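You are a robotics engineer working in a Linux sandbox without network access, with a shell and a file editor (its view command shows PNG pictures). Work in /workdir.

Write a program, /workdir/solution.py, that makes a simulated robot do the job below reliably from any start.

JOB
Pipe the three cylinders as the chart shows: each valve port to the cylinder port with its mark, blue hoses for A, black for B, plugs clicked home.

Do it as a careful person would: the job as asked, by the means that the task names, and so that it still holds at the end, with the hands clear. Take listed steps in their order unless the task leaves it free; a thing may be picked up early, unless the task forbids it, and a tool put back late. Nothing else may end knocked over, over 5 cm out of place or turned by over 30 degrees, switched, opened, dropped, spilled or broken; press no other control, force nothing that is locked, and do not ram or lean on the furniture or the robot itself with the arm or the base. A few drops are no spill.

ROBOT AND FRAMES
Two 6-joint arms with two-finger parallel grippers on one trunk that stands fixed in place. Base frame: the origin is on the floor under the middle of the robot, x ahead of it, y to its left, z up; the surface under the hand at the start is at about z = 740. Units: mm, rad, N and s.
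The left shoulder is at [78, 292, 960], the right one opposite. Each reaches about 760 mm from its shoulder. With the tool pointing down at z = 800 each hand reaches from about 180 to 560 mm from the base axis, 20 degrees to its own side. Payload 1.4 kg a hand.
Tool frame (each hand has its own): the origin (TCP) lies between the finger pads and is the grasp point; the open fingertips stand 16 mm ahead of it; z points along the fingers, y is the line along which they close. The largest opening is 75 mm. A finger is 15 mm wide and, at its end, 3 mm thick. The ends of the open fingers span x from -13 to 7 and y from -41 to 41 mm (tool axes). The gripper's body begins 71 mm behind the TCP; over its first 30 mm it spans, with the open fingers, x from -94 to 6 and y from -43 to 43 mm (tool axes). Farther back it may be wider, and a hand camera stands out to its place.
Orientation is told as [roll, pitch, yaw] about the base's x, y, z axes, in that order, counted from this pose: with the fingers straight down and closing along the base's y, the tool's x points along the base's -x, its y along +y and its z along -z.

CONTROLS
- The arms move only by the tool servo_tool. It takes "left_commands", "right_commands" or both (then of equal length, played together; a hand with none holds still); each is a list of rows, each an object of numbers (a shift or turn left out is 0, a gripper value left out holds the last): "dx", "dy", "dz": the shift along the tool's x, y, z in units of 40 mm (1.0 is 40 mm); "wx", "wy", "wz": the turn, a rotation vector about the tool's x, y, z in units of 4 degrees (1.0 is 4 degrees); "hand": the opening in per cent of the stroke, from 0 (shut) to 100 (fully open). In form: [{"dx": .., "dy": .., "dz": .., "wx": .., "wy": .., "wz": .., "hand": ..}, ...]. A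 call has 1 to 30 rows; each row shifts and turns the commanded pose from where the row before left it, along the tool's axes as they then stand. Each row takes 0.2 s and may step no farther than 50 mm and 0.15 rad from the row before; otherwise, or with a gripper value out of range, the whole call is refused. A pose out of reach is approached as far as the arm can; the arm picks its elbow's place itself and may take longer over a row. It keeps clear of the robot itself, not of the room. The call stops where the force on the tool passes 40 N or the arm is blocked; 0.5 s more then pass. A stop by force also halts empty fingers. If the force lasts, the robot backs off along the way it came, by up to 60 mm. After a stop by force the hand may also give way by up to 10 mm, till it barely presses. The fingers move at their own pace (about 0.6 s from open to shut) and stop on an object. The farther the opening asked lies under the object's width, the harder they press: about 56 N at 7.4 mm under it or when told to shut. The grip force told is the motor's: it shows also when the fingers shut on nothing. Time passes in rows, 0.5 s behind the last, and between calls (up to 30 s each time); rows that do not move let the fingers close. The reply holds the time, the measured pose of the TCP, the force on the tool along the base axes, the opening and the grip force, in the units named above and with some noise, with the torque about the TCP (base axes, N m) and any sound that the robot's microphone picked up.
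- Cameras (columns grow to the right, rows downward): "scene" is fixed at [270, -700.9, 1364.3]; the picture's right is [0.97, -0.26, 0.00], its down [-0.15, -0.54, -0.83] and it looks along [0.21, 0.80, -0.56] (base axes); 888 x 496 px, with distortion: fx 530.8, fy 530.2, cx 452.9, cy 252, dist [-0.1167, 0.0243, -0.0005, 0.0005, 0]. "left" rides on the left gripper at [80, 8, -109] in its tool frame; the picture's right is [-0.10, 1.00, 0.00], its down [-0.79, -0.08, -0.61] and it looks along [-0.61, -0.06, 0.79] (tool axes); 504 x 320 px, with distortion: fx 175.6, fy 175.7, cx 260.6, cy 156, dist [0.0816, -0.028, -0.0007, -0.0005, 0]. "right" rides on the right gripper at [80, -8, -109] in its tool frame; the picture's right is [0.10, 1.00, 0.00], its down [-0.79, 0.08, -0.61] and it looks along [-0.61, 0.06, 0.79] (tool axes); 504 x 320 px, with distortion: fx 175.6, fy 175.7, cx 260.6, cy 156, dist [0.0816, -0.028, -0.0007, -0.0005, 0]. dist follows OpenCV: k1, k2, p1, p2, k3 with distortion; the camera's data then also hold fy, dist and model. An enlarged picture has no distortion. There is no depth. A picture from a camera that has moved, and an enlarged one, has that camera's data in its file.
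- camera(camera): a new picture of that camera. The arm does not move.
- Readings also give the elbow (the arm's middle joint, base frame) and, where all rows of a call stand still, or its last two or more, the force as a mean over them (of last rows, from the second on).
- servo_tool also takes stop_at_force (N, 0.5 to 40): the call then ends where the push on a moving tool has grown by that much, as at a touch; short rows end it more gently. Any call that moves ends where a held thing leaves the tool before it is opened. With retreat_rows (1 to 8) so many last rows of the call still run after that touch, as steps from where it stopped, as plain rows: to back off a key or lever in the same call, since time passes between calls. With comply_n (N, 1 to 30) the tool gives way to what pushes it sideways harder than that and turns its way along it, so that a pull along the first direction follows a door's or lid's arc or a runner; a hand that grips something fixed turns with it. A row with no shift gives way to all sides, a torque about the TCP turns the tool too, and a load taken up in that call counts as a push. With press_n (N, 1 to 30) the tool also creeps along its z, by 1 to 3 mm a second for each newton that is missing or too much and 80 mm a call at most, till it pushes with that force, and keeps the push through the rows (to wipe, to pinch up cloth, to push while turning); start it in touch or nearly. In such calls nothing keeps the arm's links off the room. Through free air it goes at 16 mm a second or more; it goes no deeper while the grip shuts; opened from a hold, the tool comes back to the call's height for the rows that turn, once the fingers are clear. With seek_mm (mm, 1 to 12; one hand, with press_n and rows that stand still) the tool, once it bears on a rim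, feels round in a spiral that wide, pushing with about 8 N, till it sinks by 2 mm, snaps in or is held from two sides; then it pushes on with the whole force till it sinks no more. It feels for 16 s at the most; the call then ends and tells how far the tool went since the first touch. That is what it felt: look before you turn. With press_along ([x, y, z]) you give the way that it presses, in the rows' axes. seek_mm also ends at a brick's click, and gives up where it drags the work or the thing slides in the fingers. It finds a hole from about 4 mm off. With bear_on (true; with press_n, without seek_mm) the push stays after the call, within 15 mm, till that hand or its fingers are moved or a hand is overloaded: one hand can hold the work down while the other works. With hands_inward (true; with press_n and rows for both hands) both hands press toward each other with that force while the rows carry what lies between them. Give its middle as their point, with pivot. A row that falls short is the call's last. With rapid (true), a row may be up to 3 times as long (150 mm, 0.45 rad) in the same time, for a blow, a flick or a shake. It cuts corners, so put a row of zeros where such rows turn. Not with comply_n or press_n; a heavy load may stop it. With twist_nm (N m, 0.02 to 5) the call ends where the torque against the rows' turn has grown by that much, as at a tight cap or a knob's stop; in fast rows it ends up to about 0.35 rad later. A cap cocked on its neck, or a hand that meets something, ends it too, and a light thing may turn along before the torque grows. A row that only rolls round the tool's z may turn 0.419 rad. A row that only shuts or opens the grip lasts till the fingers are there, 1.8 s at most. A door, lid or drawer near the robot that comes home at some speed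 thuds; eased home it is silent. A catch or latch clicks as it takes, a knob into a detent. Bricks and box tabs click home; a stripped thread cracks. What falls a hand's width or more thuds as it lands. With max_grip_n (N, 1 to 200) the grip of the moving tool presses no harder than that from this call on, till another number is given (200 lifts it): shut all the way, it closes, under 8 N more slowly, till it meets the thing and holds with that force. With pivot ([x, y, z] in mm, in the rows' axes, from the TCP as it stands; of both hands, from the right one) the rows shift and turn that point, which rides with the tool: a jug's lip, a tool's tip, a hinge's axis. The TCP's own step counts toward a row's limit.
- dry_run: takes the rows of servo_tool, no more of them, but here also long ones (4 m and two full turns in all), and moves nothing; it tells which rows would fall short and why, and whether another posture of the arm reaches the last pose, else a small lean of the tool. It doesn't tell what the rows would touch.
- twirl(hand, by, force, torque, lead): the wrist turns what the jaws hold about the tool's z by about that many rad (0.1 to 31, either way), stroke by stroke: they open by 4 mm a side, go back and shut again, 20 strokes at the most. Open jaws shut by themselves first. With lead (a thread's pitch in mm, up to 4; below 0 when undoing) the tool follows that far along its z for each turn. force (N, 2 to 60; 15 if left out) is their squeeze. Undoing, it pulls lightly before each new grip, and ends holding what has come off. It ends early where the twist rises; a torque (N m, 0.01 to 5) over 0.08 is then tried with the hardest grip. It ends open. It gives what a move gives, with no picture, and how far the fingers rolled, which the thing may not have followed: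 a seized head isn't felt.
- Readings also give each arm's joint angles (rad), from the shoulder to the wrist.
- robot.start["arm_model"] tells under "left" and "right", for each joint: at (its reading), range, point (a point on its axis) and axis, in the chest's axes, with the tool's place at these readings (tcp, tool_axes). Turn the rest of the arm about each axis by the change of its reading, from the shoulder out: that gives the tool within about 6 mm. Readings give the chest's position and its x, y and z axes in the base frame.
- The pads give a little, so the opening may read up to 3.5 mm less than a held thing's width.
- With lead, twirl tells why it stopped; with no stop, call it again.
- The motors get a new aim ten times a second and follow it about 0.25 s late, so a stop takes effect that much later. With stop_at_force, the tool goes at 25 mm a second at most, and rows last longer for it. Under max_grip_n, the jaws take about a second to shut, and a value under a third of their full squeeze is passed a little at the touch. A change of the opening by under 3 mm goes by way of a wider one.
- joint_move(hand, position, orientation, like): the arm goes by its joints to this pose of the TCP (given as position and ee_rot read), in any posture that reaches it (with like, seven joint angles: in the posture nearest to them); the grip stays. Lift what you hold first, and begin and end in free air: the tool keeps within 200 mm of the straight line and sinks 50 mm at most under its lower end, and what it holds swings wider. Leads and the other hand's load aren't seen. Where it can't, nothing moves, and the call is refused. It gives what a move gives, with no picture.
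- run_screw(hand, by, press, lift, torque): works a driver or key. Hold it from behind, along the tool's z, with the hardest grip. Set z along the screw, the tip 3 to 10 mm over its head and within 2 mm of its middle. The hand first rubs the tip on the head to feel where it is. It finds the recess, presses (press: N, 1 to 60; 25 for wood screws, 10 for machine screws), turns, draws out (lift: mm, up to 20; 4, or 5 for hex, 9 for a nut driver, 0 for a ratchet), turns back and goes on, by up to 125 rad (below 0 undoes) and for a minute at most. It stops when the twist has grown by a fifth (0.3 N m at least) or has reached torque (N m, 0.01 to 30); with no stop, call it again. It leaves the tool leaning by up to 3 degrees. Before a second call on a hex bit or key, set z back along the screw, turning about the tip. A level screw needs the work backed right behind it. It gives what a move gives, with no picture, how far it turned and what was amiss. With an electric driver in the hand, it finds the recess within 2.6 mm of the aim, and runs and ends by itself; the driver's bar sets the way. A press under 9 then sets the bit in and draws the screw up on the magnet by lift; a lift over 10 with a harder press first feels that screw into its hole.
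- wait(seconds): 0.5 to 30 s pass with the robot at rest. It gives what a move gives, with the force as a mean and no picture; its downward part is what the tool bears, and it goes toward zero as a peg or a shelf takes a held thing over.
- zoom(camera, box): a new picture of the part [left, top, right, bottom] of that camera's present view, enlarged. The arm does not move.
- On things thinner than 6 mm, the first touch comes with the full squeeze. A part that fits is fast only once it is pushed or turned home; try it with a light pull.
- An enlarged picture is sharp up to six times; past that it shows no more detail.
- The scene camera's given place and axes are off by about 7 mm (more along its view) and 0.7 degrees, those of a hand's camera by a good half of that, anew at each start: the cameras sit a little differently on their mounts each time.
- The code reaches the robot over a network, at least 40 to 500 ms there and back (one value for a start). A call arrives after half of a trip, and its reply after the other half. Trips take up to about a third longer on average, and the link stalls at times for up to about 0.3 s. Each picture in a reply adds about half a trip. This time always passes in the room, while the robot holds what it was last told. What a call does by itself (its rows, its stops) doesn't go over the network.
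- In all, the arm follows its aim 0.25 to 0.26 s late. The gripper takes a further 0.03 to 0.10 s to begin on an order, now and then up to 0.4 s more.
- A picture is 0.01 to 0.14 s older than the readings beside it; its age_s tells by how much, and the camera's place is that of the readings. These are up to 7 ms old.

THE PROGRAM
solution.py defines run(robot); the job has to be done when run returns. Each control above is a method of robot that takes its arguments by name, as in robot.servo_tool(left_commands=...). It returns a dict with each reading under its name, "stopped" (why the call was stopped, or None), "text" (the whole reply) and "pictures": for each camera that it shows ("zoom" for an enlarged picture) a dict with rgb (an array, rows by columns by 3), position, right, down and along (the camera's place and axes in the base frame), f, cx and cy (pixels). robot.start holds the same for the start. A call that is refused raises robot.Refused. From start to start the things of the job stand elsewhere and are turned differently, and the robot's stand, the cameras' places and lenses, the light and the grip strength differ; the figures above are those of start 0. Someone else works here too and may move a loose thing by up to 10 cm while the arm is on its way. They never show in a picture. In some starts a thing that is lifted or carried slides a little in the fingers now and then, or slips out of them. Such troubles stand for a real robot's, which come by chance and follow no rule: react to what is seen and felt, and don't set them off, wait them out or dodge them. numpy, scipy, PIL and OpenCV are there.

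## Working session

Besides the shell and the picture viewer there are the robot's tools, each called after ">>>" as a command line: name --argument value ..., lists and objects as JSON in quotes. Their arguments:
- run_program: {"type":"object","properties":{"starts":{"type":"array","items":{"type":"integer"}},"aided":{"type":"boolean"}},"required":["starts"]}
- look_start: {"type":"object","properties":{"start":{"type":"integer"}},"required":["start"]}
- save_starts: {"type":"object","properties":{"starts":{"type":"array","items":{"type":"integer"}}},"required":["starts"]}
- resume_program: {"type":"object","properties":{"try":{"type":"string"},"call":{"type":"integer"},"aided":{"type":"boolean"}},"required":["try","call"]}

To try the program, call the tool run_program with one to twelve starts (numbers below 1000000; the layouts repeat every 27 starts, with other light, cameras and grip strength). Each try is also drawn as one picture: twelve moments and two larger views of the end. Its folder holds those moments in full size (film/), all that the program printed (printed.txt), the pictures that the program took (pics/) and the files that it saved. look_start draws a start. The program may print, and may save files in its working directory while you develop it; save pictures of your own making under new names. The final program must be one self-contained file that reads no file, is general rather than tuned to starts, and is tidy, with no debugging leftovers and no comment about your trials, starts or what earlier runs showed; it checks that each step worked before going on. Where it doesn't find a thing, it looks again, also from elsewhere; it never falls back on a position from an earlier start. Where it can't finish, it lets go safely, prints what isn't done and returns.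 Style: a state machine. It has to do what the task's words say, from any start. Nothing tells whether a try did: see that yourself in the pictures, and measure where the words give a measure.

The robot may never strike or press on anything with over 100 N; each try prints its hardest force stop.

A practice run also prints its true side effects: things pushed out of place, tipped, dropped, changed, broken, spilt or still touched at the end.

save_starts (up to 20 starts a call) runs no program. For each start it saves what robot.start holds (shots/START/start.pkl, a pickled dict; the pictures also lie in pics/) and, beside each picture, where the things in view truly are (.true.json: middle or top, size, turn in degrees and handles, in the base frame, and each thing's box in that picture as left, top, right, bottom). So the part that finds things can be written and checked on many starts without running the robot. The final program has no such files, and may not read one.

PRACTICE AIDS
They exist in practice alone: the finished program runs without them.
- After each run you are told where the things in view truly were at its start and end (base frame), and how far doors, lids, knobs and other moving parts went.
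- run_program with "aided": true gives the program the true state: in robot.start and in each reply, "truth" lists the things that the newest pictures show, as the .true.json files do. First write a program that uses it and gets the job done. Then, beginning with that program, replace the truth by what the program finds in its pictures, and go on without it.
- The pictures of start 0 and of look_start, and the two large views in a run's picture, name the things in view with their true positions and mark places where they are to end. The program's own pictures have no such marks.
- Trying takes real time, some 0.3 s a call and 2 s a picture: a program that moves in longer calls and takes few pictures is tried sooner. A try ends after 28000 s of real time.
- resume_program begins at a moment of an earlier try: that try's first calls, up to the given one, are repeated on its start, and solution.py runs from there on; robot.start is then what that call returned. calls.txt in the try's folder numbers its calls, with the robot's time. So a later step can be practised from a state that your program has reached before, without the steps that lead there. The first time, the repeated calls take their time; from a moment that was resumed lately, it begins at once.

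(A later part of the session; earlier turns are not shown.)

```bash
cd /workdir/dev; cat src/e_table.py src/e_zplug.py
```

```text
# ---------------------------------------------------------------- the table: plugs and hoses

PLUG_HEIGHT = 8.0
HEX_END = 13.0
STEM_TIP = 27.0
BOOT_END = 22.0
HOSE_LENGTH = 413.0
TRACE_STEP = 5.0
NO_LINK = 40.0
UNLINKED = 10.0
SURE_LINK = 8.0


@dataclass(eq=False)
class Plug:
    """A loose plug: where the middle of its hexagon is, the way its stem points and how far it dips."""
    colour: str
    place: np.ndarray
    heading: float
    score: float = 0.0
    height: float = PLUG_HEIGHT
    dip: float = 0.0
    SPAN = 10.0

    def pose(self):
        return frame([*self.place, self.height], rotation(Z * self.heading) @ rotation(Y * self.dip))

    def point(self, along):
        return self.place + along * np.array([np.cos(self.heading), np.sin(self.heading)])

    def distances(self, places):
        """How far the places are from the plug's axis, between its boot and its stem."""
        local = (places - self.place) @ rotation(Z * self.heading)[:2, :2]
        return np.hypot(local[:, 0] - np.clip(local[:, 0], -BOOT_END, STEM_TIP - 6), local[:, 1])


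class Piece(Plug):
    """A short piece of hose, to be taken like a plug."""
    SPAN = 2.0


def patch(along, across):
    return np.array([(x, y) for x in along for y in across], float)


def ramp(values, low, high):
    return np.clip((values - low) / (high - low), 0, 1)


class TableMap:
    """The table from above, a millimetre a pixel, sorted by colour into layers.
    Where several pictures show a spot, the first one counts."""

    PARTS = (('hose', 2.0, patch((-20, -18, -16, -14.5), (-3.5, 0, 3.5))),
             ('hose', 1.0, patch((-31, -28, -25), (-1, 1))),
             ('steel', 2.0, patch((-10, -5, 0, 5, 10), (-6, -3, 0, 3, 6))),
             ('brass', 1.5, patch((17, 20, 23), (-1.8, 0, 1.8))),
             ('table', 0.6, patch((20, 24, 28), (-7, 7))),
             ('table', 0.5, patch((-8, 0, 8), (-13, 13))),
             ('table', 0.5, patch((-30, -26), (-7, 7))),
             ('table', 0.5, patch((32, 35), (-2, 2))))

    def __init__(self, views, low, high):
        self.low, self.eye = np.array(low, float), views[0][1][:3, 3]
        xs, ys = np.meshgrid(np.arange(low[0], high[0]), np.arange(low[1], high[1]), indexing='ij')
        points = np.dstack([xs, ys, np.full(xs.shape, PLUG_HEIGHT)])
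        bare = (xs < -3) | (np.abs(ys) > 445)
        colour, self.known = np.ones(points.shape, np.float32), np.zeros(xs.shape, bool)
        for picture, camera in views:
            local = carried(inverse(camera), points)
            pixels = picture.pixels(local).astype(np.float32)
            shown = picture.shows(pixels, 1) & bare & (local[..., 2] > 20)
            if shown.any():
                tile = cv2.remap(picture.rgb, pixels, None, cv2.INTER_LINEAR) + 8
                fresh = shown & ~self.known
                colour[fresh] = tile[fresh] / np.median(tile[shown], axis=0)
                self.known |= shown
        self.front = self.front_edge(np.log(colour))
        self.known &= xs > self.front + 2
        colour[~self.known] = 1.0
        small = np.clip(100 * colour[::2, ::2], 1, 255).astype(np.uint8)
        ground = cv2.resize(cv2.medianBlur(small, 31), xs.shape[::-1]).astype(np.float32) / 100
        self.known &= np.abs(np.log(ground)).max(2) < 0.7
        red, green, blue = cv2.split(np.log(colour / ground))
        light, cold = (red + green) / 2, blue - red
        hose = ramp(cold, 0.45, 0.85)
        thing = np.maximum(ramp(np.abs(light), 0.15, 0.4), ramp(np.abs(cold), 0.07, 0.17))
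        self.layers = {'blue': hose, 'black': ramp(-light, 0.5, 0.9) * (1 - hose), 'table': 1 - thing,
                       'steel': thing * (1 - hose) * ramp(cold, -0.2, -0.05) * (1 - 0.6 * ramp(-light, 1.0, 1.4)),
                       'brass': np.maximum(ramp(-cold, 0.03, 0.18), 0.35 * thing * (1 - ramp(cold, 0.0, 0.12)))}
        for name in self.layers:
            self.layers[name][~self.known] = 0.7 if name == 'table' else 0.15

    def front_edge(self, colour):
        """The x at which the table ends towards the robot, or the map does."""
        alike = self.known & (np.abs(colour[..., 1]) < 0.4) & (np.abs(colour[..., 0] - colour[..., 2]) < 0.12)
        bare_rows = alike.sum(1) > 0.2 * self.known.sum(1)
        beyond = np.flatnonzero(np.convolve(bare_rows, np.ones(12))[:int(max(-200 - self.low[0], 0))] == 0)
        return self.low[0] + beyond.max(initial=0)

    def sample(self, layer, places, outside=0.0):
        layer = self.layers[layer] if isinstance(layer, str) else layer
        index = np.moveaxis(places - self.low, -1, 0)
        return map_coordinates(layer, index, order=1, cval=outside)

    def paint(self, layer, routes, value, width):
        cv2.polylines(layer, [np.int32(route - self.low)[:, ::-1].copy() for route in routes], False, value, width)

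    def plug_scores(self, colour, poses):
        """How much the map looks like a plug at each (x, y, heading), from 0 to 1."""
        along = np.c_[np.cos(poses[:, 2]), np.sin(poses[:, 2])][:, None]
        across = along[..., ::-1] * [-1, 1]
        total = 0.0
        for layer, weight, points in self.PARTS:
            places = poses[:, None, :2] + along * points[:, :1] + across * points[:, 1:]
            share = self.sample(colour if layer == 'hose' else layer, places).mean(1)
            floor = 0.3 if layer == 'table' else 0.05
            total = total + weight * np.log(floor + (1 - floor) * share)
        return np.exp(total / sum(part[1] for part in self.PARTS))

    def plugs(self, colour, random):
        """All that looks like a plug of this colour, the likeliest first."""
        boots = np.argwhere(cv2.blur(self.layers[colour], (7, 7))[::2, ::2] > 0.62) * 2 + self.low
        if not len(boots):
            return []
        headings = np.tile(np.arange(36) * np.pi / 18, len(boots))
        ways = np.c_[np.cos(headings), np.sin(headings)]
        poses = np.c_[np.repeat(boots, 36, axis=0) + 17 * ways, headings]
        brass = cv2.blur(self.layers['brass'], (5, 5))
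        poses = poses[self.sample(brass, poses[:, :2] + 20 * ways) > 0.08]
        scores, found = self.plug_scores(colour, poses), []
        while len(poses) and scores.max() > 0.25 and len(found) < 14:
            best = poses[scores.argmax()]
            for size in (2.0, 1.5, 1.0, 0.7):
                trials = best + random.normal(size=(150, 3)) * size * [1, 1, 0.05]
                best = trials[np.argsort(-self.plug_scores(colour, trials))[:10]].mean(0)
            apart = np.linalg.norm(poses[:, :2] - poses[scores.argmax(), :2], axis=1) > 11
            poses, scores = poses[apart], scores[apart]
            found.append(Plug(colour, best[:2], wrapped(best[2]), self.plug_scores(colour, best[None])[0]))
        return [plug for plug in found if plug.place[0] < -8]

    def centred(self, piece):
        """A piece of hose, shifted sideways to where its hose shows."""
        shifts, across = np.arange(-30, 31), np.array([-np.sin(piece.heading), np.cos(piece.heading)])
        places = np.array([piece.point(along) for along in range(-9, 10, 3)]) + shifts[:, None, None] * across
        shares = np.convolve(self.sample(piece.colour, places).mean(1), np.ones(5) / 5, 'same')
        return replace(piece, place=piece.place + shifts[(shares - np.abs(shifts) / 120).argmax()] * across)

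    def spot(self, point):
        """Where a point above the table shows on the map."""
        return (self.eye + (point - self.eye) * (self.eye[2] - PLUG_HEIGHT) / (self.eye[2] - point[2]))[:2]

    def draped(self, hose):
        """Where a hose truly runs, and how high: where it hangs from a port, it shows too far from the eye."""
        lengths, rise = TRACE_STEP * np.arange(len(hose.route)), np.zeros(len(hose.route))
        for end, along in zip(hose.ends, (lengths, lengths[::-1])):
            if end in PORTS:
                height = PORTS[end][2] - PLUG_HEIGHT
                rise += height * np.maximum(1 - (along / (135 + 0.8 * height)) ** 2, 0) ** 2
        return hose.route + np.outer(rise, [1, 1]) * (self.eye[:2] - hose.route) / (self.eye[2] - PLUG_HEIGHT), rise

    def outlet(self, end):
        """Where the hose leaves a loose plug, or the plug in a port, and the way it runs from there."""
        if isinstance(end, Plug):
            return np.r_[end.point(-BOOT_END), end.heading + np.pi]
        return np.r_[self.spot(carried(home_pose(end), -X * BOOT_END)), np.pi]

    def gaps(self, colour, taken):
        """For each spot, what it costs to suppose that a hose of this colour passes there, if others take these routes."""
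        own = ramp(cv2.GaussianBlur(self.layers[colour], (0, 0), 1.0), 0.05, 0.5)
        self.paint(own, taken, 0.3, 9)
        likelihood = np.maximum(own, 0.25 * np.maximum(1 - self.layers['table'], ~self.known))
        likelihood[:int(self.front + 3 - self.low[0])] = 0.85
        return -1.5 * np.log(0.01 + likelihood)


class Trace:
    """Every way that a hose may take on the map from one of its ends, in even steps. Each state is a
    place and a heading, with its cost over the best one of its step and the state that it came from."""

    TURNS = np.array([0, 0.06, -0.06, 0.14, -0.14, 0.26, -0.26, 0.45, -0.45])

    def __init__(self, table, colour, end, taken=()):
        self.table, self.end, self.gaps = table, end, table.gaps(colour, taken)
        bend = 1.5 * np.log(1 + (self.TURNS / 0.17) ** 2) + (self.TURNS / 0.4) ** 4
        states = table.outlet(end) + grid((-2, 0, 2), (-2, 0, 2), (-0.3, 0, 0.3))
        costs, earlier = np.zeros(len(states)), 0
        steps = [(states, costs, costs, np.full(len(states), -1))]
        for length in np.arange(TRACE_STEP, HOSE_LENGTH + 90, TRACE_STEP):
            parents = np.repeat(np.arange(len(states)), len(self.TURNS))
            headings = (states[:, 2:] + self.TURNS).ravel()
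            ways = TRACE_STEP * np.c_[np.cos(headings), np.sin(headings)]
            places = states[parents, :2] + ways
            costs = (costs[:, None] + bend).ravel() + sum(
                table.sample(self.gaps, np.maximum(places - back * ways, table.low), outside=2.0) for back in (0, 0.5)) / 2
            order = np.argsort(costs)
            cells = np.round(np.c_[places / 2, wrapped(headings) / 0.12])[order] @ [1e6, 1e3, 1]
            kept = order[np.sort(np.unique(cells, return_index=True)[1])[:900]]
            kept = kept[costs[kept] < costs.min() + NO_LINK]
            parents, earlier = parents[kept] + earlier, earlier + len(states)
            states, costs = np.c_[places, headings][kept], costs[kept] - costs.min()
            steps.append((states, costs, np.full(len(kept), length), parents))
        self.states, self.costs, self.lengths, self.parents = map(np.concatenate, zip(*steps))

    def route(self, index):
        indices = [index]
        while self.parents[indices[-1]] >= 0:
            indices.append(self.parents[indices[-1]])
        return self.states[indices[::-1], :2]

    def to(self, other):
        """How badly the map agrees with a hose to that other end, and its route."""
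        loose = isinstance(self.end, Plug) and isinstance(other, Plug)
        expected, leeway = (HOSE_LENGTH, 8) if loose else (HOSE_LENGTH + 10, 18)
        miss = self.states - self.table.outlet(other)
        total = self.costs + (miss[:, :2] ** 2).sum(1) / 32 + 2 * wrapped(miss[:, 2] + np.pi) ** 2
        total = total + np.hypot(1, (self.lengths - expected) / leeway) ** 2 / 2
        too_far = np.linalg.norm(miss[0, :2]) > expected + 2 * leeway
        return min(total.min(), NO_LINK) + NO_LINK * too_far, self.route(total.argmin())

    def onward(self):
        """The likeliest route, as far as the hose shows on the table."""
        route = self.route((self.costs + np.abs(self.lengths - HOSE_LENGTH + 40)).argmin())
        faint = np.convolve(self.table.sample(self.gaps, route, outside=2.0) > 0.9, np.ones(9), 'valid') == 9
        return route[:next((k for k in np.flatnonzero(faint) if k > 12), len(route))]


@dataclass(eq=False)
class Hose:
    """A hose's ends (a loose plug, a port, or None if it is not found), its route on the map, and
    by what margin the ends belong together."""
    ends: tuple
    route: np.ndarray
    margin: float = 0.0

    def reversed(self):
        return Hose(self.ends[::-1], self.route[::-1], self.margin)

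    def is_loose(self):
        return not any(end in PORTS for end in self.ends)

    def holds(self, thing):
        """Whether this plug, or piece of hose, is part of the hose."""
        return (any(likeness(thing, end) > 0.95 for end in self.ends)
                or (self.route == thing.place).all(1).any())


def home_pose(port):
    """The pose of a plug that is home in the port."""
    return frame(PORTS[port] - X * HEX_END)


def pairings(indices, single):
    """Every way to pair the indices off that leaves at most so many single."""
    if len(indices) < 2:
        return [[]] if len(indices) <= single else []
    first, rest = indices[0], indices[1:]
    return (pairings(rest, single - 1) if single else []) + [
        [(first, other)] + pairs for other in rest for pairs in pairings([k for k in rest if k != other], single)]


def best_pairs(costs, unseen):
    """The likeliest pairing of the ends in sight, each pair with how much worse the best one without it is."""
    options = sorted((sum(costs[pair] - UNLINKED for pair in pairs), pairs)
                     for pairs in pairings(list(range(len(costs))), unseen))
    least, best = options[0]
    return [(*pair, next((cost - least for cost, pairs in options if pair not in pairs), NO_LINK)) for pair in best]


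def likeness(one, other):
    """From 0 to 1: how nearly two ends lie alike."""
    if isinstance(one, Plug) and isinstance(other, Plug):
        apart = np.hypot(np.linalg.norm(one.place - other.place), 25 * wrapped(one.heading - other.heading))
        return (one.colour == other.colour) / (1 + (apart / 40) ** 2)
    return float(one == other)


def find_hoses(tables, colour, ends, unseen, earlier, loops):
    """Joins the ends of one colour into hoses, by the maps and by which ends belonged together earlier."""
    traces = [[Trace(table, colour, end) for end in ends] for table in tables]
    costs, routes = np.full((len(ends), len(ends)), np.inf), {}
    for row in traces:
        for i, j in combinations(range(len(ends)), 2):
            (there, route), (back, return_route) = row[i].to(ends[j]), row[j].to(ends[i])
            if (there + back) / 2 < costs[i, j]:
                costs[i, j], routes[i, j] = (there + back) / 2, route if there < back else return_route[::-1]
    fitted = np.array([not isinstance(end, Plug) for end in ends], bool)
    for hose in earlier:
        first, second = (np.array([likeness(old, end) for end in ends]) for old in hose.ends)
        others = fitted & (first + second == 0)
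        known = np.outer(first, second) - np.outer(others, np.maximum(first, second) ** 2)
        costs = costs - (known + known.T) * min(hose.margin, 15)
    hoses = [Hose((ends[i], ends[j]), routes[i, j], margin) for i, j, margin in best_pairs(costs, unseen)
             if margin > SURE_LINK or isinstance(ends[i], Plug) and isinstance(ends[j], Plug)]
    taken = [hose.route for hose in loops + hoses]
    return hoses + [Hose((end, None), Trace(tables[0], colour, end, taken).onward()) for end in ends
                    if not any(end in hose.ends for hose in hoses)]


def find_loops(table, plugged):
    """The hoses that have both plugs home."""
    return [Hose((port, other_port(port)), Trace(table, colour_of(port), port).to(other_port(port))[1])
            for port in plugged if port[0] == 'valve' and other_port(port) in plugged]


def remembered(hoses, earlier):
    """The hoses with both ends found, and those of the earlier ones that they say nothing about."""
    whole = [hose for hose in hoses if hose.ends[1] is not None]
    return whole + [old for old in earlier if all(
        likeness(end, other) < 0.7 for end in old.ends for hose in whole for other in hose.ends)]


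def stands_apart(plug, others):
    """Whether the plug does not mostly lie within one of the others."""
    spine = np.array([plug.point(along) for along in np.linspace(-BOOT_END, HEX_END, 8)])
    return all((other.distances(spine) < 10.5).mean() < 0.5 for other in others)


# ---------------------------------------------------------------- a plug from close by

HEX_CORNER = 8.66
BEVEL = 0.45
BOOT_RADII = (5.9, 3.55)
STEM_RADIUS = 3.0
PLUG_AGREEMENT = 0.37
GOOD_AGREEMENT = 0.44
PLUG_PROFILE = ((-BOOT_END - 0.01, -BOOT_END, -HEX_END, 0.01 - HEX_END, HEX_END, HEX_END + 0.01, STEM_TIP, STEM_TIP + 0.01),
                (2.5, BOOT_RADII[1], BOOT_RADII[0], 7.4, 7.4, STEM_RADIUS, STEM_RADIUS, 0))


def radial(angle):
    return np.cos(angle) * Z + np.sin(angle) * Y


def plug_edges(colour, roll, eye):
    """The edges of a plug, its hexagon rolled so far, that show from this point of its frame."""
    edges, channel, none = Edges(0.12), NOT_BLUE if colour == 'blue' else LIGHT, np.zeros(3)
    for angle in roll + np.arange(6) * np.pi / 3:
        first, second = HEX_CORNER * radial(angle), HEX_CORNER * radial(angle + np.pi / 3)
        face, neighbour = radial(angle + np.pi / 6), radial(angle - np.pi / 6)
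        facing, rear, front = face @ eye > 7.5, -HEX_END * X, HEX_END * X
        if facing:
            edges.line(rear + BEVEL * X + first, rear + BEVEL * X + second, -face, none, LIGHT, 7)
            edges.line(front + first, front + second, face, none, ANY_CHANGE, 7, 0.8)
        else:
            edges.line(rear + first, rear + second, face, none, ANY_CHANGE, 5, 0.6)
        if facing or neighbour @ eye > 7.5:
            edges.line(rear + first, front + first, unit(np.cross(X, eye)), none, ANY_CHANGE, 6, 0.4)
    edges.circle(-HEX_END * X, Z, Y, BOOT_RADII[0], channel, 28)
    edges.circle(-BOOT_END * X, Z, Y, BOOT_RADII[1], ANY_CHANGE, 14, weight=0.6)
    edges.circle(STEM_TIP * X, Z, Y, STEM_RADIUS, ANY_CHANGE, 10, weight=0.5)
    taper, bearing = (BOOT_RADII[0] - BOOT_RADII[1]) / (BOOT_END - HEX_END), np.arctan2(eye[1], eye[2])
    grazing = np.arccos(np.clip((BOOT_RADII[0] + taper * (eye[0] + HEX_END)) / np.hypot(*eye[1:]), -1, 1))
    for side in (1, -1):
        out = radial(bearing + side * grazing)
        edges.line(BOOT_RADII[0] * out - HEX_END * X, BOOT_RADII[1] * out - BOOT_END * X, out, none, channel, 7)
        out = STEM_RADIUS * radial(bearing + side * np.pi / 2)
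        edges.line(out + HEX_END * X, out + STEM_TIP * X, out, none, ANY_CHANGE, 6, 0.6)
    points = edges.rows[:, None, :3]
    rays = points + unit(eye - points) * np.arange(0.5, 40)[:, None]
    covered = np.linalg.norm(rays[..., 1:], axis=-1) < np.interp(rays[..., 0], *PLUG_PROFILE) - 0.15
    return edges.only(~covered.any(1))


class Grain:
    """Where a picture has edges, faint or strong, and which way they run: a complex number of
    twice the edge's angle for each pixel."""

    def __init__(self, picture):
        self.picture, self.blurs = picture, {}
        lifted = cv2.GaussianBlur(16 * np.sqrt(picture.rgb + 4), (0, 0), 0.9)
        squares = ((np.gradient(lifted, axis=1) + 1j * np.gradient(lifted, axis=0)) ** 2).mean(2)
        squares = squares / (cv2.GaussianBlur(np.abs(squares), (0, 0), 3) + 0.5 * np.abs(squares) + 1)
        self.field = np.dstack([squares.real, squares.imag]).astype(np.float32)

    def scores(self, edges, seen, centre, twists, blur):
        """The mean agreement with the edges, blurred by so many mm, for each twist of the pose."""
        rows, _, normals, scale = edges.in_view(self.picture, seen)
        if not len(rows):
            return np.zeros(len(twists))
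        sigma = round(max(blur * np.median(scale), 0.5), 1)
        if sigma not in self.blurs:
            self.blurs[sigma] = cv2.GaussianBlur(self.field, (0, 0), sigma)
        turns = Rotation.from_rotvec(twists[:, 3:]).as_matrix()
        points = (rows[:, :3] - centre) @ turns.transpose(0, 2, 1) + centre + twists[:, None, :3]
        pixels = self.picture.pixels(carried(seen, points)).astype(np.float32)
        doubled = np.c_[normals[:, 0] ** 2 - normals[:, 1] ** 2, 2 * normals[:, 0] * normals[:, 1]]
        return (cv2.remap(self.blurs[sigma], pixels, None, cv2.INTER_LINEAR) * doubled).sum(2) @ rows[:, 13] / edges.rows[:, 13].sum()


def fit_plug(picture, camera, colour, expected, doubt, random):
    """A plug's pose near the expected one, and how well its edges agree with the picture.
    The doubt is that of a twist about the middle of the hexagon's rear face."""
    grain, expected, centre, starts, fits = Grain(picture), inverse(camera) @ expected, -HEX_END * X, [], []
    for roll in np.arange(5) * np.pi / 15:
        edges = plug_edges(colour, roll, inverse(expected)[:3, 3])
        twists = random.multivariate_normal(np.zeros(6), doubt, 5000)
        for twist in twists[np.argsort(-grain.scores(edges, expected, centre, twists, 0.5))[:6]]:
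            seen = expected @ twist_frame(twist, centre)
            for blur in (0.4, 0.3, 0.2):
                trials = random.multivariate_normal(np.zeros(6), blur ** 2 * sight_doubt(seen), 250)
                scores = grain.scores(edges, seen, centre, trials, blur)
                seen = seen @ twist_frame(trials[np.argsort(-scores)[:3]].mean(0), centre)
            starts.append((scores.max(), roll, seen))
    for _, roll, seen in sorted(starts, key=lambda start: -start[0])[:8]:
        edges = plug_edges(colour, roll, inverse(seen)[:3, 3])
        seen = edges.fit([picture], seen, centre, doubt + spread(0, [6, 0, 0]), (0.7, 0.5, 0.4, 0.3))[0]
        fits.append((camera @ seen, grain.scores(edges, seen, centre, np.zeros((1, 6)), 0.1)[0]))
    return max(fits, key=lambda fit: fit[1])


def examine(arm, plug, random, rounds):
    """The loose plug as a close-up shows it, or None if there is no plug. One that does not show
    well where it was expected is sought higher up and more aslant, for so many rounds."""
    picture = close_up(arm, carried(plug.pose(), 2 * X), 6)
    camera, raised = arm.camera(picture.joints), replace(plug, height=PLUG_HEIGHT + 12, dip=0.15).pose()
    pose, agreement = fit_plug(picture, camera, plug.colour, plug.pose(), spread([3.5, 3.5, 1.5], [3, 6, 4]), random)
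    for _ in range(rounds):
        if agreement < GOOD_AGREEMENT:
            rough = fit_plug(picture, camera, plug.colour, raised, spread(7, [3, 10, 6]), random)[0]
            fit = fit_plug(picture, camera, plug.colour, rough, 2 * sight_doubt(inverse(camera) @ rough), random)
            if fit[1] > GOOD_AGREEMENT:
                pose, agreement = fit
    if agreement < PLUG_AGREEMENT:
        return None
    place, eye, dip = pose[:3, 3], camera[:3, 3], -np.arcsin(pose[2, 0])
    height = max(place[2], PLUG_HEIGHT + HEX_END * max(abs(dip) - 0.03, 0))
    place = place + (eye - place) * (height - place[2]) / (eye[2] - place[2])
    return Plug(plug.colour, place[:2], np.arctan2(pose[1, 0], pose[0, 0]), plug.score, height, dip)


def protrusion(arm, port, random):
    """How far a close-up shows the port's plug to stand out of its home; infinite if it shows the bare rings."""
    picture = close_up(arm, PORTS[port] - 10 * X, 5)
    camera, rings, home = arm.camera(picture.joints), add_rings(Edges(), port), home_pose(port)
    pose, agreement = fit_plug(picture, camera, colour_of(port), shifted(home, -3 * X), spread([4, 2, 2], [3, 2, 2]), random)
    if agreement > 0.3:
        miss, sight = (pose - home)[:3, 3], pose[:3, 3] - camera[:3, 3]
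        return miss[2] * sight[0] / sight[2] - miss[0]
    seen = rings.search(picture, inverse(camera), PORTS[port], spread(2.5, 0.1), (1.5, 1, 0.7), random)
    _, _, count, share = rings.fit([picture], seen, PORTS[port], spread(1, 0.1), (1.5, 1.2))
    return np.inf if count * share > 0.7 * len(rings.rows) else 0.0


def sight_doubt(seen):
    """How a pose that looks nearly right may still be off: mostly along the line of sight."""
    sight = unit(inverse(seen)[:3, 3])
    return spread(1.2, [9, 6, 4]) + 60 * np.pad(np.outer(sight, sight), (0, 3))
```

```bash
cd /workdir/dev; cat src/a_geom.py src/b_arm.py; cat hooks.py; cat exp4.py; cat ed.py
```

```text
"""Pipes three cylinders to a valve block with six push-in hoses.

Places are given in the rig's frame: its origin lies on the table under the middle of the
valve block's face, x runs into the ports, y to the left and z up. Lengths are in mm.
"""
from dataclasses import dataclass, replace
from functools import lru_cache
from itertools import combinations, takewhile

import cv2
import numpy as np
from scipy.ndimage import map_coordinates
from scipy.spatial.transform import Rotation

X, Y, Z = np.eye(3)
TOOL_DOWN = np.diag([-1.0, 1.0, -1.0])


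# ---------------------------------------------------------------- geometry

def rotation(vector):
    return cv2.Rodrigues(np.asarray(vector, float))[0]


def rotation_vector(matrix):
    return cv2.Rodrigues(np.ascontiguousarray(matrix))[0].ravel()


def frame(place=(0, 0, 0), axes=np.eye(3)):
    pose = np.eye(4)
    pose[:3, :3], pose[:3, 3] = axes, place
    return pose


def level_frame(place, heading):
    return frame(place, rotation(Z * heading))


def inverse(pose):
    return frame(-pose[:3, 3] @ pose[:3, :3], pose[:3, :3].T)


def carried(pose, points):
    return np.asarray(points, float) @ pose[:3, :3].T + pose[:3, 3]


def shifted(pose, shift):
    return frame(pose[:3, 3] + shift, pose[:3, :3])


def twist_frame(twist, centre):
    """The motion that turns by twist[3:] about centre and shifts by twist[:3]."""
    turn = rotation(twist[3:])
    return frame(centre - turn @ centre + twist[:3], turn)


def twist_between(start, end):
    return np.r_[end[:3, 3] - start[:3, 3], rotation_vector(end[:3, :3] @ start[:3, :3].T)]


def unrolled(pose, like):
    """The pose, rolled about its x axis until it lies as much like the other as it can."""
    relative = pose[:3, :3].T @ like[:3, :3]
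    return pose @ frame(axes=rotation(X * np.arctan2(relative[2, 1], relative[1, 1])))


def spread(shift, degrees):
    """The covariance of a twist with these standard deviations."""
    return np.diag(np.r_[np.ones(3) * shift, np.ones(3) * np.radians(degrees)] ** 2)


def unit(vectors):
    return vectors / (np.linalg.norm(vectors, axis=-1, keepdims=True) + 1e-12)


def grid(*axes):
    return np.stack(np.meshgrid(*axes), -1).reshape(-1, len(axes))


def distances_along(points):
    return np.r_[0, np.cumsum(np.linalg.norm(np.diff(points, axis=0), axis=1))]


def wrapped(angle):
    return (angle + np.pi) % (2 * np.pi) - np.pi


def tool_axes(heading, tilt):
    """Fingers down, then tilted forward, then turned to the heading."""
    return rotation(Z * heading) @ rotation(-Y * tilt) @ TOOL_DOWN


class Trouble(Exception):
    """A step that cannot be carried out as things stand."""


# ---------------------------------------------------------------- arms

JOINTS = [0, 1, 3, 4, 5, 6]
STIFFNESS = np.array([80.0, 80.0, 80.0, 10.0, 10.0, 10.0])
FRICTION_LAG = np.radians([0.45, 1.05, 0.9, 0.85, 0.6, 0.6])
MAX_DROOP = np.radians([2.5, 2.5, 2.5, 7, 7, 3])
MAX_SHORTFALL = 32.0
READY_POSTURE = np.array([0.0, 0.6, 1.6, 0.5, np.pi / 2, 0.0])
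JOINT_MARGIN = np.array([[0.1, 0.1, 0.7, 0.1, 0.15, 0.07], [0.1, 0.1, 0.25, 0.1, 0.15, 0.07]])
STROKE = 75.0
OFFSETS, SAG, MOUNT = slice(4, 10), slice(10, 16), slice(16, 22)


class Chain:
    """An arm's kinematics in the base frame, as its readings tell them."""

    def __init__(self, model, chest):
        self.zero = np.array(model['at'])[JOINTS]
        self.low, self.high = np.array(model['range'])[JOINTS].T
        self.points = np.array(model['point'])[JOINTS] + chest
        self.axes = unit(np.array(model['axis'])[JOINTS])
        axes = Rotation.from_matrix(np.array(model['tool_axes']).T).as_matrix()
        self.tool = frame(np.array(model['tcp']) + chest, axes)
        self.ready = self.forward(READY_POSTURE)
        self.start_levers = self.jacobian(self.zero)[1][:3]

    def forward(self, joints):
        """The tool's pose, with each joint's axis and a point on it."""
        turn, shift, axes, points = np.eye(3), np.zeros(3), [], []
        for axis, point, angle in zip(self.axes, self.points, joints - self.zero):
            axes.append(turn @ axis)
            points.append(turn @ point + shift)
            turn = turn @ rotation(axis * angle)
            shift = points[-1] - turn @ point
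        return frame(shift, turn) @ self.tool, np.array(axes), np.array(points)

    def jacobian(self, joints, point=None):
        pose, axes, points = self.forward(joints)
        point = pose[:3, 3] if point is None else point
        return pose, np.vstack([np.cross(axes, point - points).T, axes.T])

    def weight_torques(self, joints):
        """Roughly the torque (N m) that the arm's weight puts on each joint."""
        pose, axes, points = self.forward(joints)
        centres = np.array([(points[1] + points[2]) / 2, (points[2] + points[3]) / 2,
                            (points[3] + points[4]) / 2, points[4], carried(pose, [-44, 0, -100])])
        borne = np.triu(np.ones((6, 6)))[:, 1:] * [1.2, 1.0, 0.45, 0.4, 0.7]
        levers = borne @ centres - borne.sum(1)[:, None] * points
        return (np.cross(levers, -Z) * axes).sum(1) * 9.81e-3

    def seed(self, goal):
        """Joint angles that face the goal, as a start for the inverse kinematics."""
        pose, axes, points = self.ready
        wrist, ready_wrist = (carried(p, [0, 0, -170]) - points[0] for p in (goal, pose))
        swing = np.arctan2(wrist[1], wrist[0]) - np.arctan2(ready_wrist[1], ready_wrist[0])
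        roll = np.arctan2(goal[1, 1], goal[0, 1]) - np.arctan2(pose[1, 1], pose[0, 1]) - swing
        joints = READY_POSTURE.copy()
        joints[0] += wrapped(swing) * np.sign(axes[0, 2])
        joints[5] += wrapped(roll) * np.sign(axes[5, 2])
        return joints

    def backward(self, goal, joints):
        """The joint angles near the given ones that reach the goal, or None."""
        scale = np.array([1, 1, 1, 200, 200, 200.0])
        for _ in range(30):
            pose, jacobian = self.jacobian(joints)
            error, jacobian = twist_between(pose, goal) * scale, jacobian * scale[:, None]
            if np.linalg.norm(error) < 0.02:
                return joints
            step = np.linalg.solve(jacobian.T @ jacobian + 25 * np.eye(6), jacobian.T @ error)
            joints = joints + step * min(1.0, 0.4 / np.abs(step).max())
        return None

    def allows(self, joints, margin):
        return np.all(np.array([joints - self.low, self.high - joints]) > margin)


class Arm:
    """One arm: where it truly is, by the calibration, and moves that allow for its soft joints."""

    def __init__(self, robot, side):
        self.robot, self.side, self.calibration = robot, side, Calibration()
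        self.sign = 1 if side == 'left' else -1
        self.correction, self.sounds, self.hindrance = np.eye(4), '', None
        self.towing, self.tugged = False, False
        self.chain = Chain(robot.start['arm_model'][side], np.array(robot.start['chest position']))
        self.read(robot.start)
        self.aim, self.aim_known = self.reading, False
        self.lag, self.droop = FRICTION_LAG.copy(), np.zeros(6)
        self.mount = inverse(self.reading) @ camera_pose(robot.start['pictures'][side])

    def read(self, reply):
        axes = Rotation.from_euler('xyz', reply[self.side + '_ee_rot']).as_matrix() @ TOOL_DOWN
        self.reading = frame(reply[self.side + '_position'], axes)
        self.angles = reply[self.side + '_joint angles']
        self.joints = self.joints_at(self.reading)
        self.opening = reply[self.side + '_finger_gap']
        heard = str(reply.get('heard', ''))
        self.sounds += heard
        self.tugged |= 'pop' in heard

    def joints_at(self, reading):
        told = np.array(self.angles)[JOINTS]
        joints = self.chain.backward(reading, told)
        return told if joints is None else joints

    def true_joints(self, joints):
        values = self.calibration.values
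        return joints + values[OFFSETS] + values[SAG] * self.chain.weight_torques(joints)

    def rig(self):
        """The rig's pose in the frame of this arm's kinematics, corrected by the last look from nearby."""
        values = self.calibration.values
        return level_frame(values[:3] + self.chain.start_levers @ values[OFFSETS], values[3]) @ self.correction

    def pose(self, joints=None):
        """The tool's true pose in the rig's frame."""
        joints = self.joints if joints is None else joints
        return inverse(self.rig()) @ self.chain.forward(self.true_joints(joints))[0]

    def true_mount(self):
        return twist_frame(self.calibration.values[MOUNT], np.zeros(3)) @ self.mount

    def camera(self, joints=None):
        return self.pose(joints) @ self.true_mount()

    def solve(self, pose, near=None, margin=JOINT_MARGIN):
        """The joint readings at which the tool truly has this pose, or None if out of reach."""
        goal = self.rig() @ pose
        true = self.chain.backward(goal, self.chain.seed(goal) if near is None else near)
        if true is None:
            return None
        joints = 2 * true - self.true_joints(true)
        joints = joints + true - self.true_joints(joints)
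        return joints if self.chain.allows(joints, margin) else None

    def play(self, aims, opening=None):
        """Sends the motors through these joint angles. False if the robot stopped on the way."""
        rows = []
        for joints in aims:
            pose = self.chain.forward(np.clip(joints, self.chain.low + 0.01, self.chain.high - 0.01))[0]
            shift = pose[:3, 3] - self.aim[:3, 3]
            turn = rotation_vector(self.aim[:3, :3].T @ pose[:3, :3])
            count = int(max(np.linalg.norm(shift) / 48, np.linalg.norm(turn) / 0.145)) + 1
            for k in range(count):
                axes = self.aim[:3, :3] @ rotation(turn * k / count)
                values = np.r_[shift @ axes / 40, np.degrees(turn) / 4] / count
                rows.append(dict(zip(('dx', 'dy', 'dz', 'wx', 'wy', 'wz'), values.tolist())))
            self.aim = pose
        if opening is not None:
            rows[0]['hand'] = 100 * opening / STROKE
        return self.send(rows)

    def send(self, rows):
        for first in range(0, len(rows), 30):
            reply = self.robot.servo_tool(**{self.side + '_commands': rows[first:first + 30]})
            self.read(reply)
            if reply['stopped'] or 'out of reach' in reply['text']:
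                self.aim, self.aim_known, self.hindrance = self.reading, False, reply['stopped'] or 'out of reach'
                return False
        return True

    def take_up_aim(self):
        """In free air: makes the commanded pose a known one again, as after a stop."""
        if not self.aim_known:
            aim = self.reading
            turn = Rotation.from_matrix(aim[:3, :3] @ TOOL_DOWN).as_euler('xyz')
            self.read(self.robot.joint_move(hand=self.side, position=aim[:3, 3].tolist(),
                                            orientation=turn.tolist(), like=list(self.angles)))
            self.aim, self.aim_known = aim, True

    def path(self, poses, step):
        """Joint angles along straight legs through the poses, slowing down at the end."""
        path = [self.joints]
        for goal in poses:
            first, last = path[-1], self.solve(goal, margin=0.03)
            if last is None:
                raise Trouble(f'a place is out of the {self.side} arm\'s reach')
            start = self.pose(first)
            twist = twist_between(start, goal)
            count = int(max(np.linalg.norm(twist[:3]) / step, np.linalg.norm(twist[3:]) / 0.12,
                            np.abs(last - first).max() / 0.14)) + 1
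            shares = np.arange(1, count + 1) / count
            if goal is poses[-1] and np.linalg.norm(twist[:3]) / count > 10:
                shares = np.r_[shares[:-1], 1 - 0.45 / count, 1 - 0.15 / count, 1]
            leg = [first]
            for share in shares[:-1]:
                between = twist_frame(twist * share, start[:3, 3]) @ start
                leg.append(self.solve(between, leg[-1], margin=0.03))
                if leg[-1] is None:
                    break
            if leg[-1] is None or np.abs(leg[-1] - last).max() > 0.4:
                leg = [first] + [first + (last - first) * share for share in shares[:-1]]
            path += leg[1:] + [last]

    def move(self, *poses, step=35.0, opening=None, learn=True):
        """Goes through the poses, each joint led by as much as friction holds it back. With a hose
        in tow it goes a short way at a time. False if the arm is held back, or stopped for more than trailing."""
        path = self.path(poses, min(step, 18) if self.towing else step)
        earlier = path[np.maximum(np.arange(1, len(path)) - 2, 0)]
        steps = np.diff(path, axis=0)
        ways = np.clip((steps + 0.3 * (path[1:] - earlier)) / np.radians(0.1), -1, 1)
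        ways = np.vstack([0.8 * ways[0], ways, ways[-1]])
        path = np.vstack([path, path[-1]])
        for part in np.array_split(np.arange(len(path)), max(len(path) // 4, 1) if self.towing and step > 10 else 1):
            played = self.play(path[part] + self.droop + self.lag * ways[part], opening)
            if not played and 'blocked;' not in self.hindrance:
                return False
            if np.linalg.norm((self.pose() - self.pose(path[part[-1]]))[:3, 3]) > MAX_SHORTFALL:
                self.ease()
                self.hindrance = 'held back'
                return False
        if learn and self.aim_known:
            way = ways[-1] * (np.abs(ways[-1]) == 1)
            miss = (path[-1] - self.joints) * np.abs(way)
            self.droop = np.clip(self.droop + 0.6 * miss, -MAX_DROOP, MAX_DROOP)
            self.lag = np.clip(self.lag + 0.17 * np.clip(miss, -0.015, 0.015) * way, 0.5 * FRICTION_LAG, 1.7 * FRICTION_LAG)
        return True

    def push(self, pose, direction, forces, opening=None):
        """Holds the pose while it pushes along the direction with each of the forces (N) in turn."""
        joints = self.solve(pose, self.joints, margin=0.0)
        if joints is None:
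            raise Trouble(f'the {self.side} arm is at a joint limit')
        jacobian = self.chain.jacobian(joints)[1]
        torques = jacobian[:3].T @ (self.rig()[:3, :3] @ direction) / 1000
        ways = np.clip(np.linalg.solve(jacobian, np.r_[direction, 0, 0, 0]) / 5e-4, -1, 1)
        return self.play([joints + self.droop + self.lag * ways * np.sign(force) + torques * force / STIFFNESS
                          for force in forces], opening)

    def thrust(self, pose, force):
        """Pushes towards the ports, up to this force, and eases off again within the same call."""
        self.push(pose, X, [*range(6, force, 2), *[force] * 6, force / 2, 6, 2])

    def ease(self):
        """Lets the joints rest where they are."""
        self.droop = np.clip(self.droop, -FRICTION_LAG / 2, FRICTION_LAG / 2)
        self.play([self.joints + self.droop])

    def set_fingers(self, opening):
        self.send([{'hand': 100 * opening / STROKE}, {'dx': 0.0}])



# ======== development hooks
import os as _os, pickle as _pk, sys as _sys, time as _time
np.set_printoptions(precision=1, suppress=True, linewidth=170)
_J=[None];_CPU={};_N=[0];_T0=_time.time();_CALLS=[0];_MOV=[];_TRUTH=[None]
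_print=print
def print(*a,**k):
    with open('dev.txt','a') as f: _print(*a,file=f)
def note(kind,**kw):
    _os.makedirs('rec',exist_ok=True);_pk.dump(dict(kind=kind,call=_CALLS[0],**kw),open('rec/%04d_%s.pkl'%(_N[0],kind),'wb'));_N[0]+=1
class Spy:
    def __init__(s,r):
        s.r=r;s.start=r.start;s.Refused=r.Refused;s.last=None;note('start',start=r.start)
    def __getattr__(s,name):
        def f(**kw):
            s.last=getattr(s.r,name)(**kw);_CALLS[0]+=1
            if s.last.get('stopped') or 'out of reach' in s.last['text']: print('   !',_CALLS[0],name,str(s.last.get('stopped'))[:75],[l[:170] for l in s.last['text'].split('\n') if 'out of reach' in l])
            ex=[k for k in s.last if not k.startswith(('left','right','chest','stop','text','time','pictures','truth','taken')) and 'times' not in k]
            if ex: print('   extra',_CALLS[0],{k:s.last[k] for k in ex})
            return s.last
        return f
def _who():
    f=_sys._getframe(2)
    while f.f_code.co_name in('protrusion','<setcomp>','close_up','examine','sight','_ex','<listcomp>'): f=f.f_back
    return f.f_code.co_name
_pi=Picture.__init__
def _init(s,arm,box=None):
    _pi(s,arm,box);r=arm.robot.last;d=dict(list(r['pictures'].values())[0]);d['rgb']=cv2.imencode('.png',d['rgb'])[1]
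    s.no=_N[0];s.truth=r.get('truth')
    note('pic',side=arm.side,box=box,data=d,opening=arm.opening,angles=arm.angles,corr=arm.correction,values=arm.calibration.values,cov=arm.calibration.covariance,by=_who(),truth=s.truth,plugged=set(_J[0].plugged),held=_J[0].held,port=_J[0].move and _J[0].move.port,colour=_J[0].move and _J[0].move.grasp.plug.colour,other={a.side:(a.calibration.values,) for a in _J[0].arms})
Picture.__init__=_init
_fit=Edges.fit;_Q=[]
def _f(s,*a,**k):
    r=_fit(s,*a,**k);_Q.append((r[2],round(float(r[3]),2)));return r
Edges.fit=_f
_loc=locate
def locate(arm,pictures,*a,**k):
    _Q.clear();arm.correction=np.eye(4);pred=arm.calibration.predict(arm,pictures[0].joints)[0];ok=_loc(arm,pictures,*a,**k);r=arm.camera(pictures[0].joints) if ok else None
    tw=None if r is None else twist_between(pred,r)*[1,1,1,57.3,57.3,57.3]
    note('loc',nos=[p.no for p in pictures],camera=r,values=arm.calibration.values,corr=arm.correction)
    print('   loc',pictures[0].no,_who(),arm.side,max(_Q,key=lambda q:q[0]*q[1]),tw);return ok
_play=Arm.play
def _p(s,aims,opening=None):
    q0=s.joints;r=_play(s,aims,opening);_MOV.append(dict(side=s.side,q0=q0,aims=np.array(aims),q=s.joints,ok=r,known=s.aim_known,call=_CALLS[0],by=_sys._getframe(1).f_code.co_name,lag=s.lag,droop=s.droop));return r
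Arm.play=_p

def _fmt(e): return '%s(%.0f,%.0f,%.0f|%.2f)'%(e.colour[:3],*e.place,np.degrees(e.heading),e.score) if isinstance(e,Plug) else e[0][0]+e[1]
def _wrap(n):
    f=getattr(Piping,n)
    def g(s):
        c=_CALLS[0];t=_time.time()
        if n in('pick','align','recover','drag','enter'): print(n,'call',c,'pic',_N[0])
        t=_time.process_time()
        try: r=f(s)
        finally: _CPU[n]=_CPU.get(n,0)+_time.process_time()-t
        if n=='count': print('   count',len(s.plugs),'unseen',s.unseen('blue'),s.unseen('black'))
        if n=='release': print('HOME',_fmt(s.move.port),'tries',s.tries,'n',len(s.plugged))
        if n=='pick': print('   gap',s.arm.opening)
        return r
    g.__name__=n;setattr(Piping,n,g)
for _n in 'calibrate survey count drag hoist plan pick lay_down align enter back_out press release confirm inspect reseat recover'.split(): _wrap(_n)
_ch=Planner.choose
def choose(s,*a,**k):
    t=_time.time();hoses=s.hoses;m=_ch(s,*a,**k);F=lambda e:'?' if e is None else _fmt(e)
    note('plan',hoses=[(h.ends,h.route,h.margin) for h in hoses] and [([(e.colour,e.place,e.heading,e.score,e.height,e.dip) if isinstance(e,Plug) else e for e in h.ends],h.route,h.margin) for h in hoses],args=(a,k))
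    if m is None: print('PLAN none',len(_J[0].tables),'pic',_N[0])
    else: print('PLAN %.0fs'%(_time.time()-t),m.grasp.arm.side,_fmt(m.grasp.plug),'sw %.0f ln %.0f t %.0f gc %.1f'%(np.degrees(m.grasp.swing),np.degrees(m.grasp.lean),np.degrees(m.grasp.tilt),m.grasp.cost),'->',_fmt(m.port) if m.port else 'DRAG',m.spot and _fmt(m.spot),'c %.0f'%m.cost,'' if m.landing is None else 'land '+_fmt(m.landing),'pic',_N[0])
    print('   links',*['%s-%s:%.0f'%(*map(F,h.ends),h.margin) for h in hoses]);return m
Planner.choose=choose
_push=Arm.push
def _pu(s,pose,d,forces,**k):
    r=_push(s,pose,d,forces,**k);J=_J[0]
    if J.held is not None and d[0]: print('   push',forces[-1],carried(inverse(J.home)@s.pose()@J.held,X*STEM_TIP)-X*HEX_END,s.robot.last[s.side+'_force'],s.opening)
    return r
Arm.push=_pu
_steer=Piping.steer
def _st(s,goal,point,*a,**k):
    c=_CALLS[0];r=_steer(s,goal,point,*a,**k);print('   steer',_CALLS[0]-c,carried(s.arm.pose(),point)-carried(goal,point));return r
Piping.steer=_st
_fp=fit_plug
def fit_plug(picture,camera,colour,expected,doubt,random):
    r=_fp(picture,camera,colour,expected,doubt,random);w=_who();note('fit',no=picture.no,camera=camera,colour=colour,expected=expected,pose=r[0],score=r[1],by=w)
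    print('   fit',w,picture.no,'%.2f'%r[1],twist_between(np.eye(4),inverse(expected)@r[0])*[1,1,1,57.3,57.3,57.3],_EX[0] if w in('count','pick') else '');return r
_exa=examine;_EX=['']
def _ex(arm,plug,*a):
    _EX[0]=_fmt(plug);return _exa(arm,plug,*a)
examine=_ex
_si=Piping.sight
def sight(s,**k):
    r=_si(s,**k);print('   tip',s.tip(),r);return r
Piping.sight=sight
_pr=protrusion
def protrusion(arm,port,random):
    r=_pr(arm,port,random);print('   out',_fmt(port),'%.1f'%r)
    if r>1.7: print('seat: %s stands out %.0f'%(_fmt(port),r))
    return r
def run(robot):
    J=_J[0]=Piping(Spy(robot))
    try: J.run()
    except BaseException:
        import traceback;print(traceback.format_exc());_print(traceback.format_exc()[-600:])
    _pk.dump(_MOV,open('moves.pkl','wb'));print('CPU',{k:round(v) for k,v in _CPU.items()});print('END calls',_CALLS[0],'real %.0f'%(_time.time()-_T0));_print(len(J.plugged),'plugged')

# ---- experiment: swing of the far plug
def _truth(s,tag):
    r=s.robot.camera(camera=s.arm.side)
    _LOG.append(dict(tag=tag,truth=r.get('truth'),tcp=s.arm.reading[:3,3],rig=s.arm.rig(),held=s.arm.pose()@s.held))
_LOG=[]
def _hoist(s):
    arm,grasp0,landing=s.arm,s.move.grasp,s.move.landing;side=np.sign(landing.place[1]);rnd=np.random.default_rng(int(abs(arm.reading[0,3])*10))
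    grasp=grasp0;top=np.r_[landing.point(TOWING),0];k0=rnd.integers(4)
    for k in range(8):
        var=(k+k0)%4
        rise,arc=hoisting(grasp,landing);arm.towing=True
        _LOG.append(dict(tag='begin',var=var,landing=landing.place,top=top,start=grasp.plug.place))
        if var==0: s.go(*rise,learn=False)
        else:
            s.go(rise[0],shifted(rise[1],-100*Z),learn=False);arm.towing=False
            if var==3: s.go(shifted(rise[1],-45*Z),step=2.2,learn=False)
            else: s.go(rise[1],step=2.2 if var==1 else 5,learn=False)
        arm.towing=False
        for _ in range(4): _truth(s,'top')
        s.go(arc[0],step=2.2,learn=False);_truth(s,'down')
        s.go(*arc[1:],step=16,learn=False);_truth(s,'arc');s.check_grip();arm.towing=True
        s.aim();s.travel(shifted(s.tool_at(-STAND_OFF),[-35,0,35]));s.go(s.tool_at(-STAND_OFF),step=15);_truth(s,'align')
        _pk.dump(_LOG,open('swing.pkl','wb'))
        if k==7: break
        s.go(shifted(s.tool_at(-STAND_OFF),[-50,0,60]))
        for _ in range(30):
            x,y=rnd.uniform(-170,-80),side*rnd.uniform(200,300);g=Grasp(arm,Plug(landing.colour,np.array([x,y]),side*np.pi/2))
            mid=np.array([x,y-side*380,0]);ps=[hoisted(g,mid+z*Z+side*d*Y,dd) for d,z,dd in((0,420,Z),(0,500,Z),(0,425,Z),(200,400,Z+side*Y*.5),(330,250,Z*.5+side*Y),(380,100,side*Y))]
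            if all(p is not None for p in ps) and hoisting(g,landing): break
        else: break
        arm.towing=False;s.go(ps[0],step=18,learn=False);s.go(ps[1],step=4,learn=False);s.go(ps[2],step=4,learn=False);s.go(*ps[3:],step=18,learn=False);grasp=g;_truth(s,'reset')
    return None
Piping.hoist=_hoist
Piping.recover=lambda s:None
Piping.finish=lambda s:None
def sub(f,a,b,n=1):
    s=open('/workdir/dev/src/'+f).read();assert a in s,(f,a);open('/workdir/dev/src/'+f,'w').write(s.replace(a,b,n))
def cut(f,a,b,new):
    s=open('/workdir/dev/src/'+f).read();i=s.index(a);j=s.index(b,i) if b else len(s);open('/workdir/dev/src/'+f,'w').write(s[:i]+new+s[j:])
```

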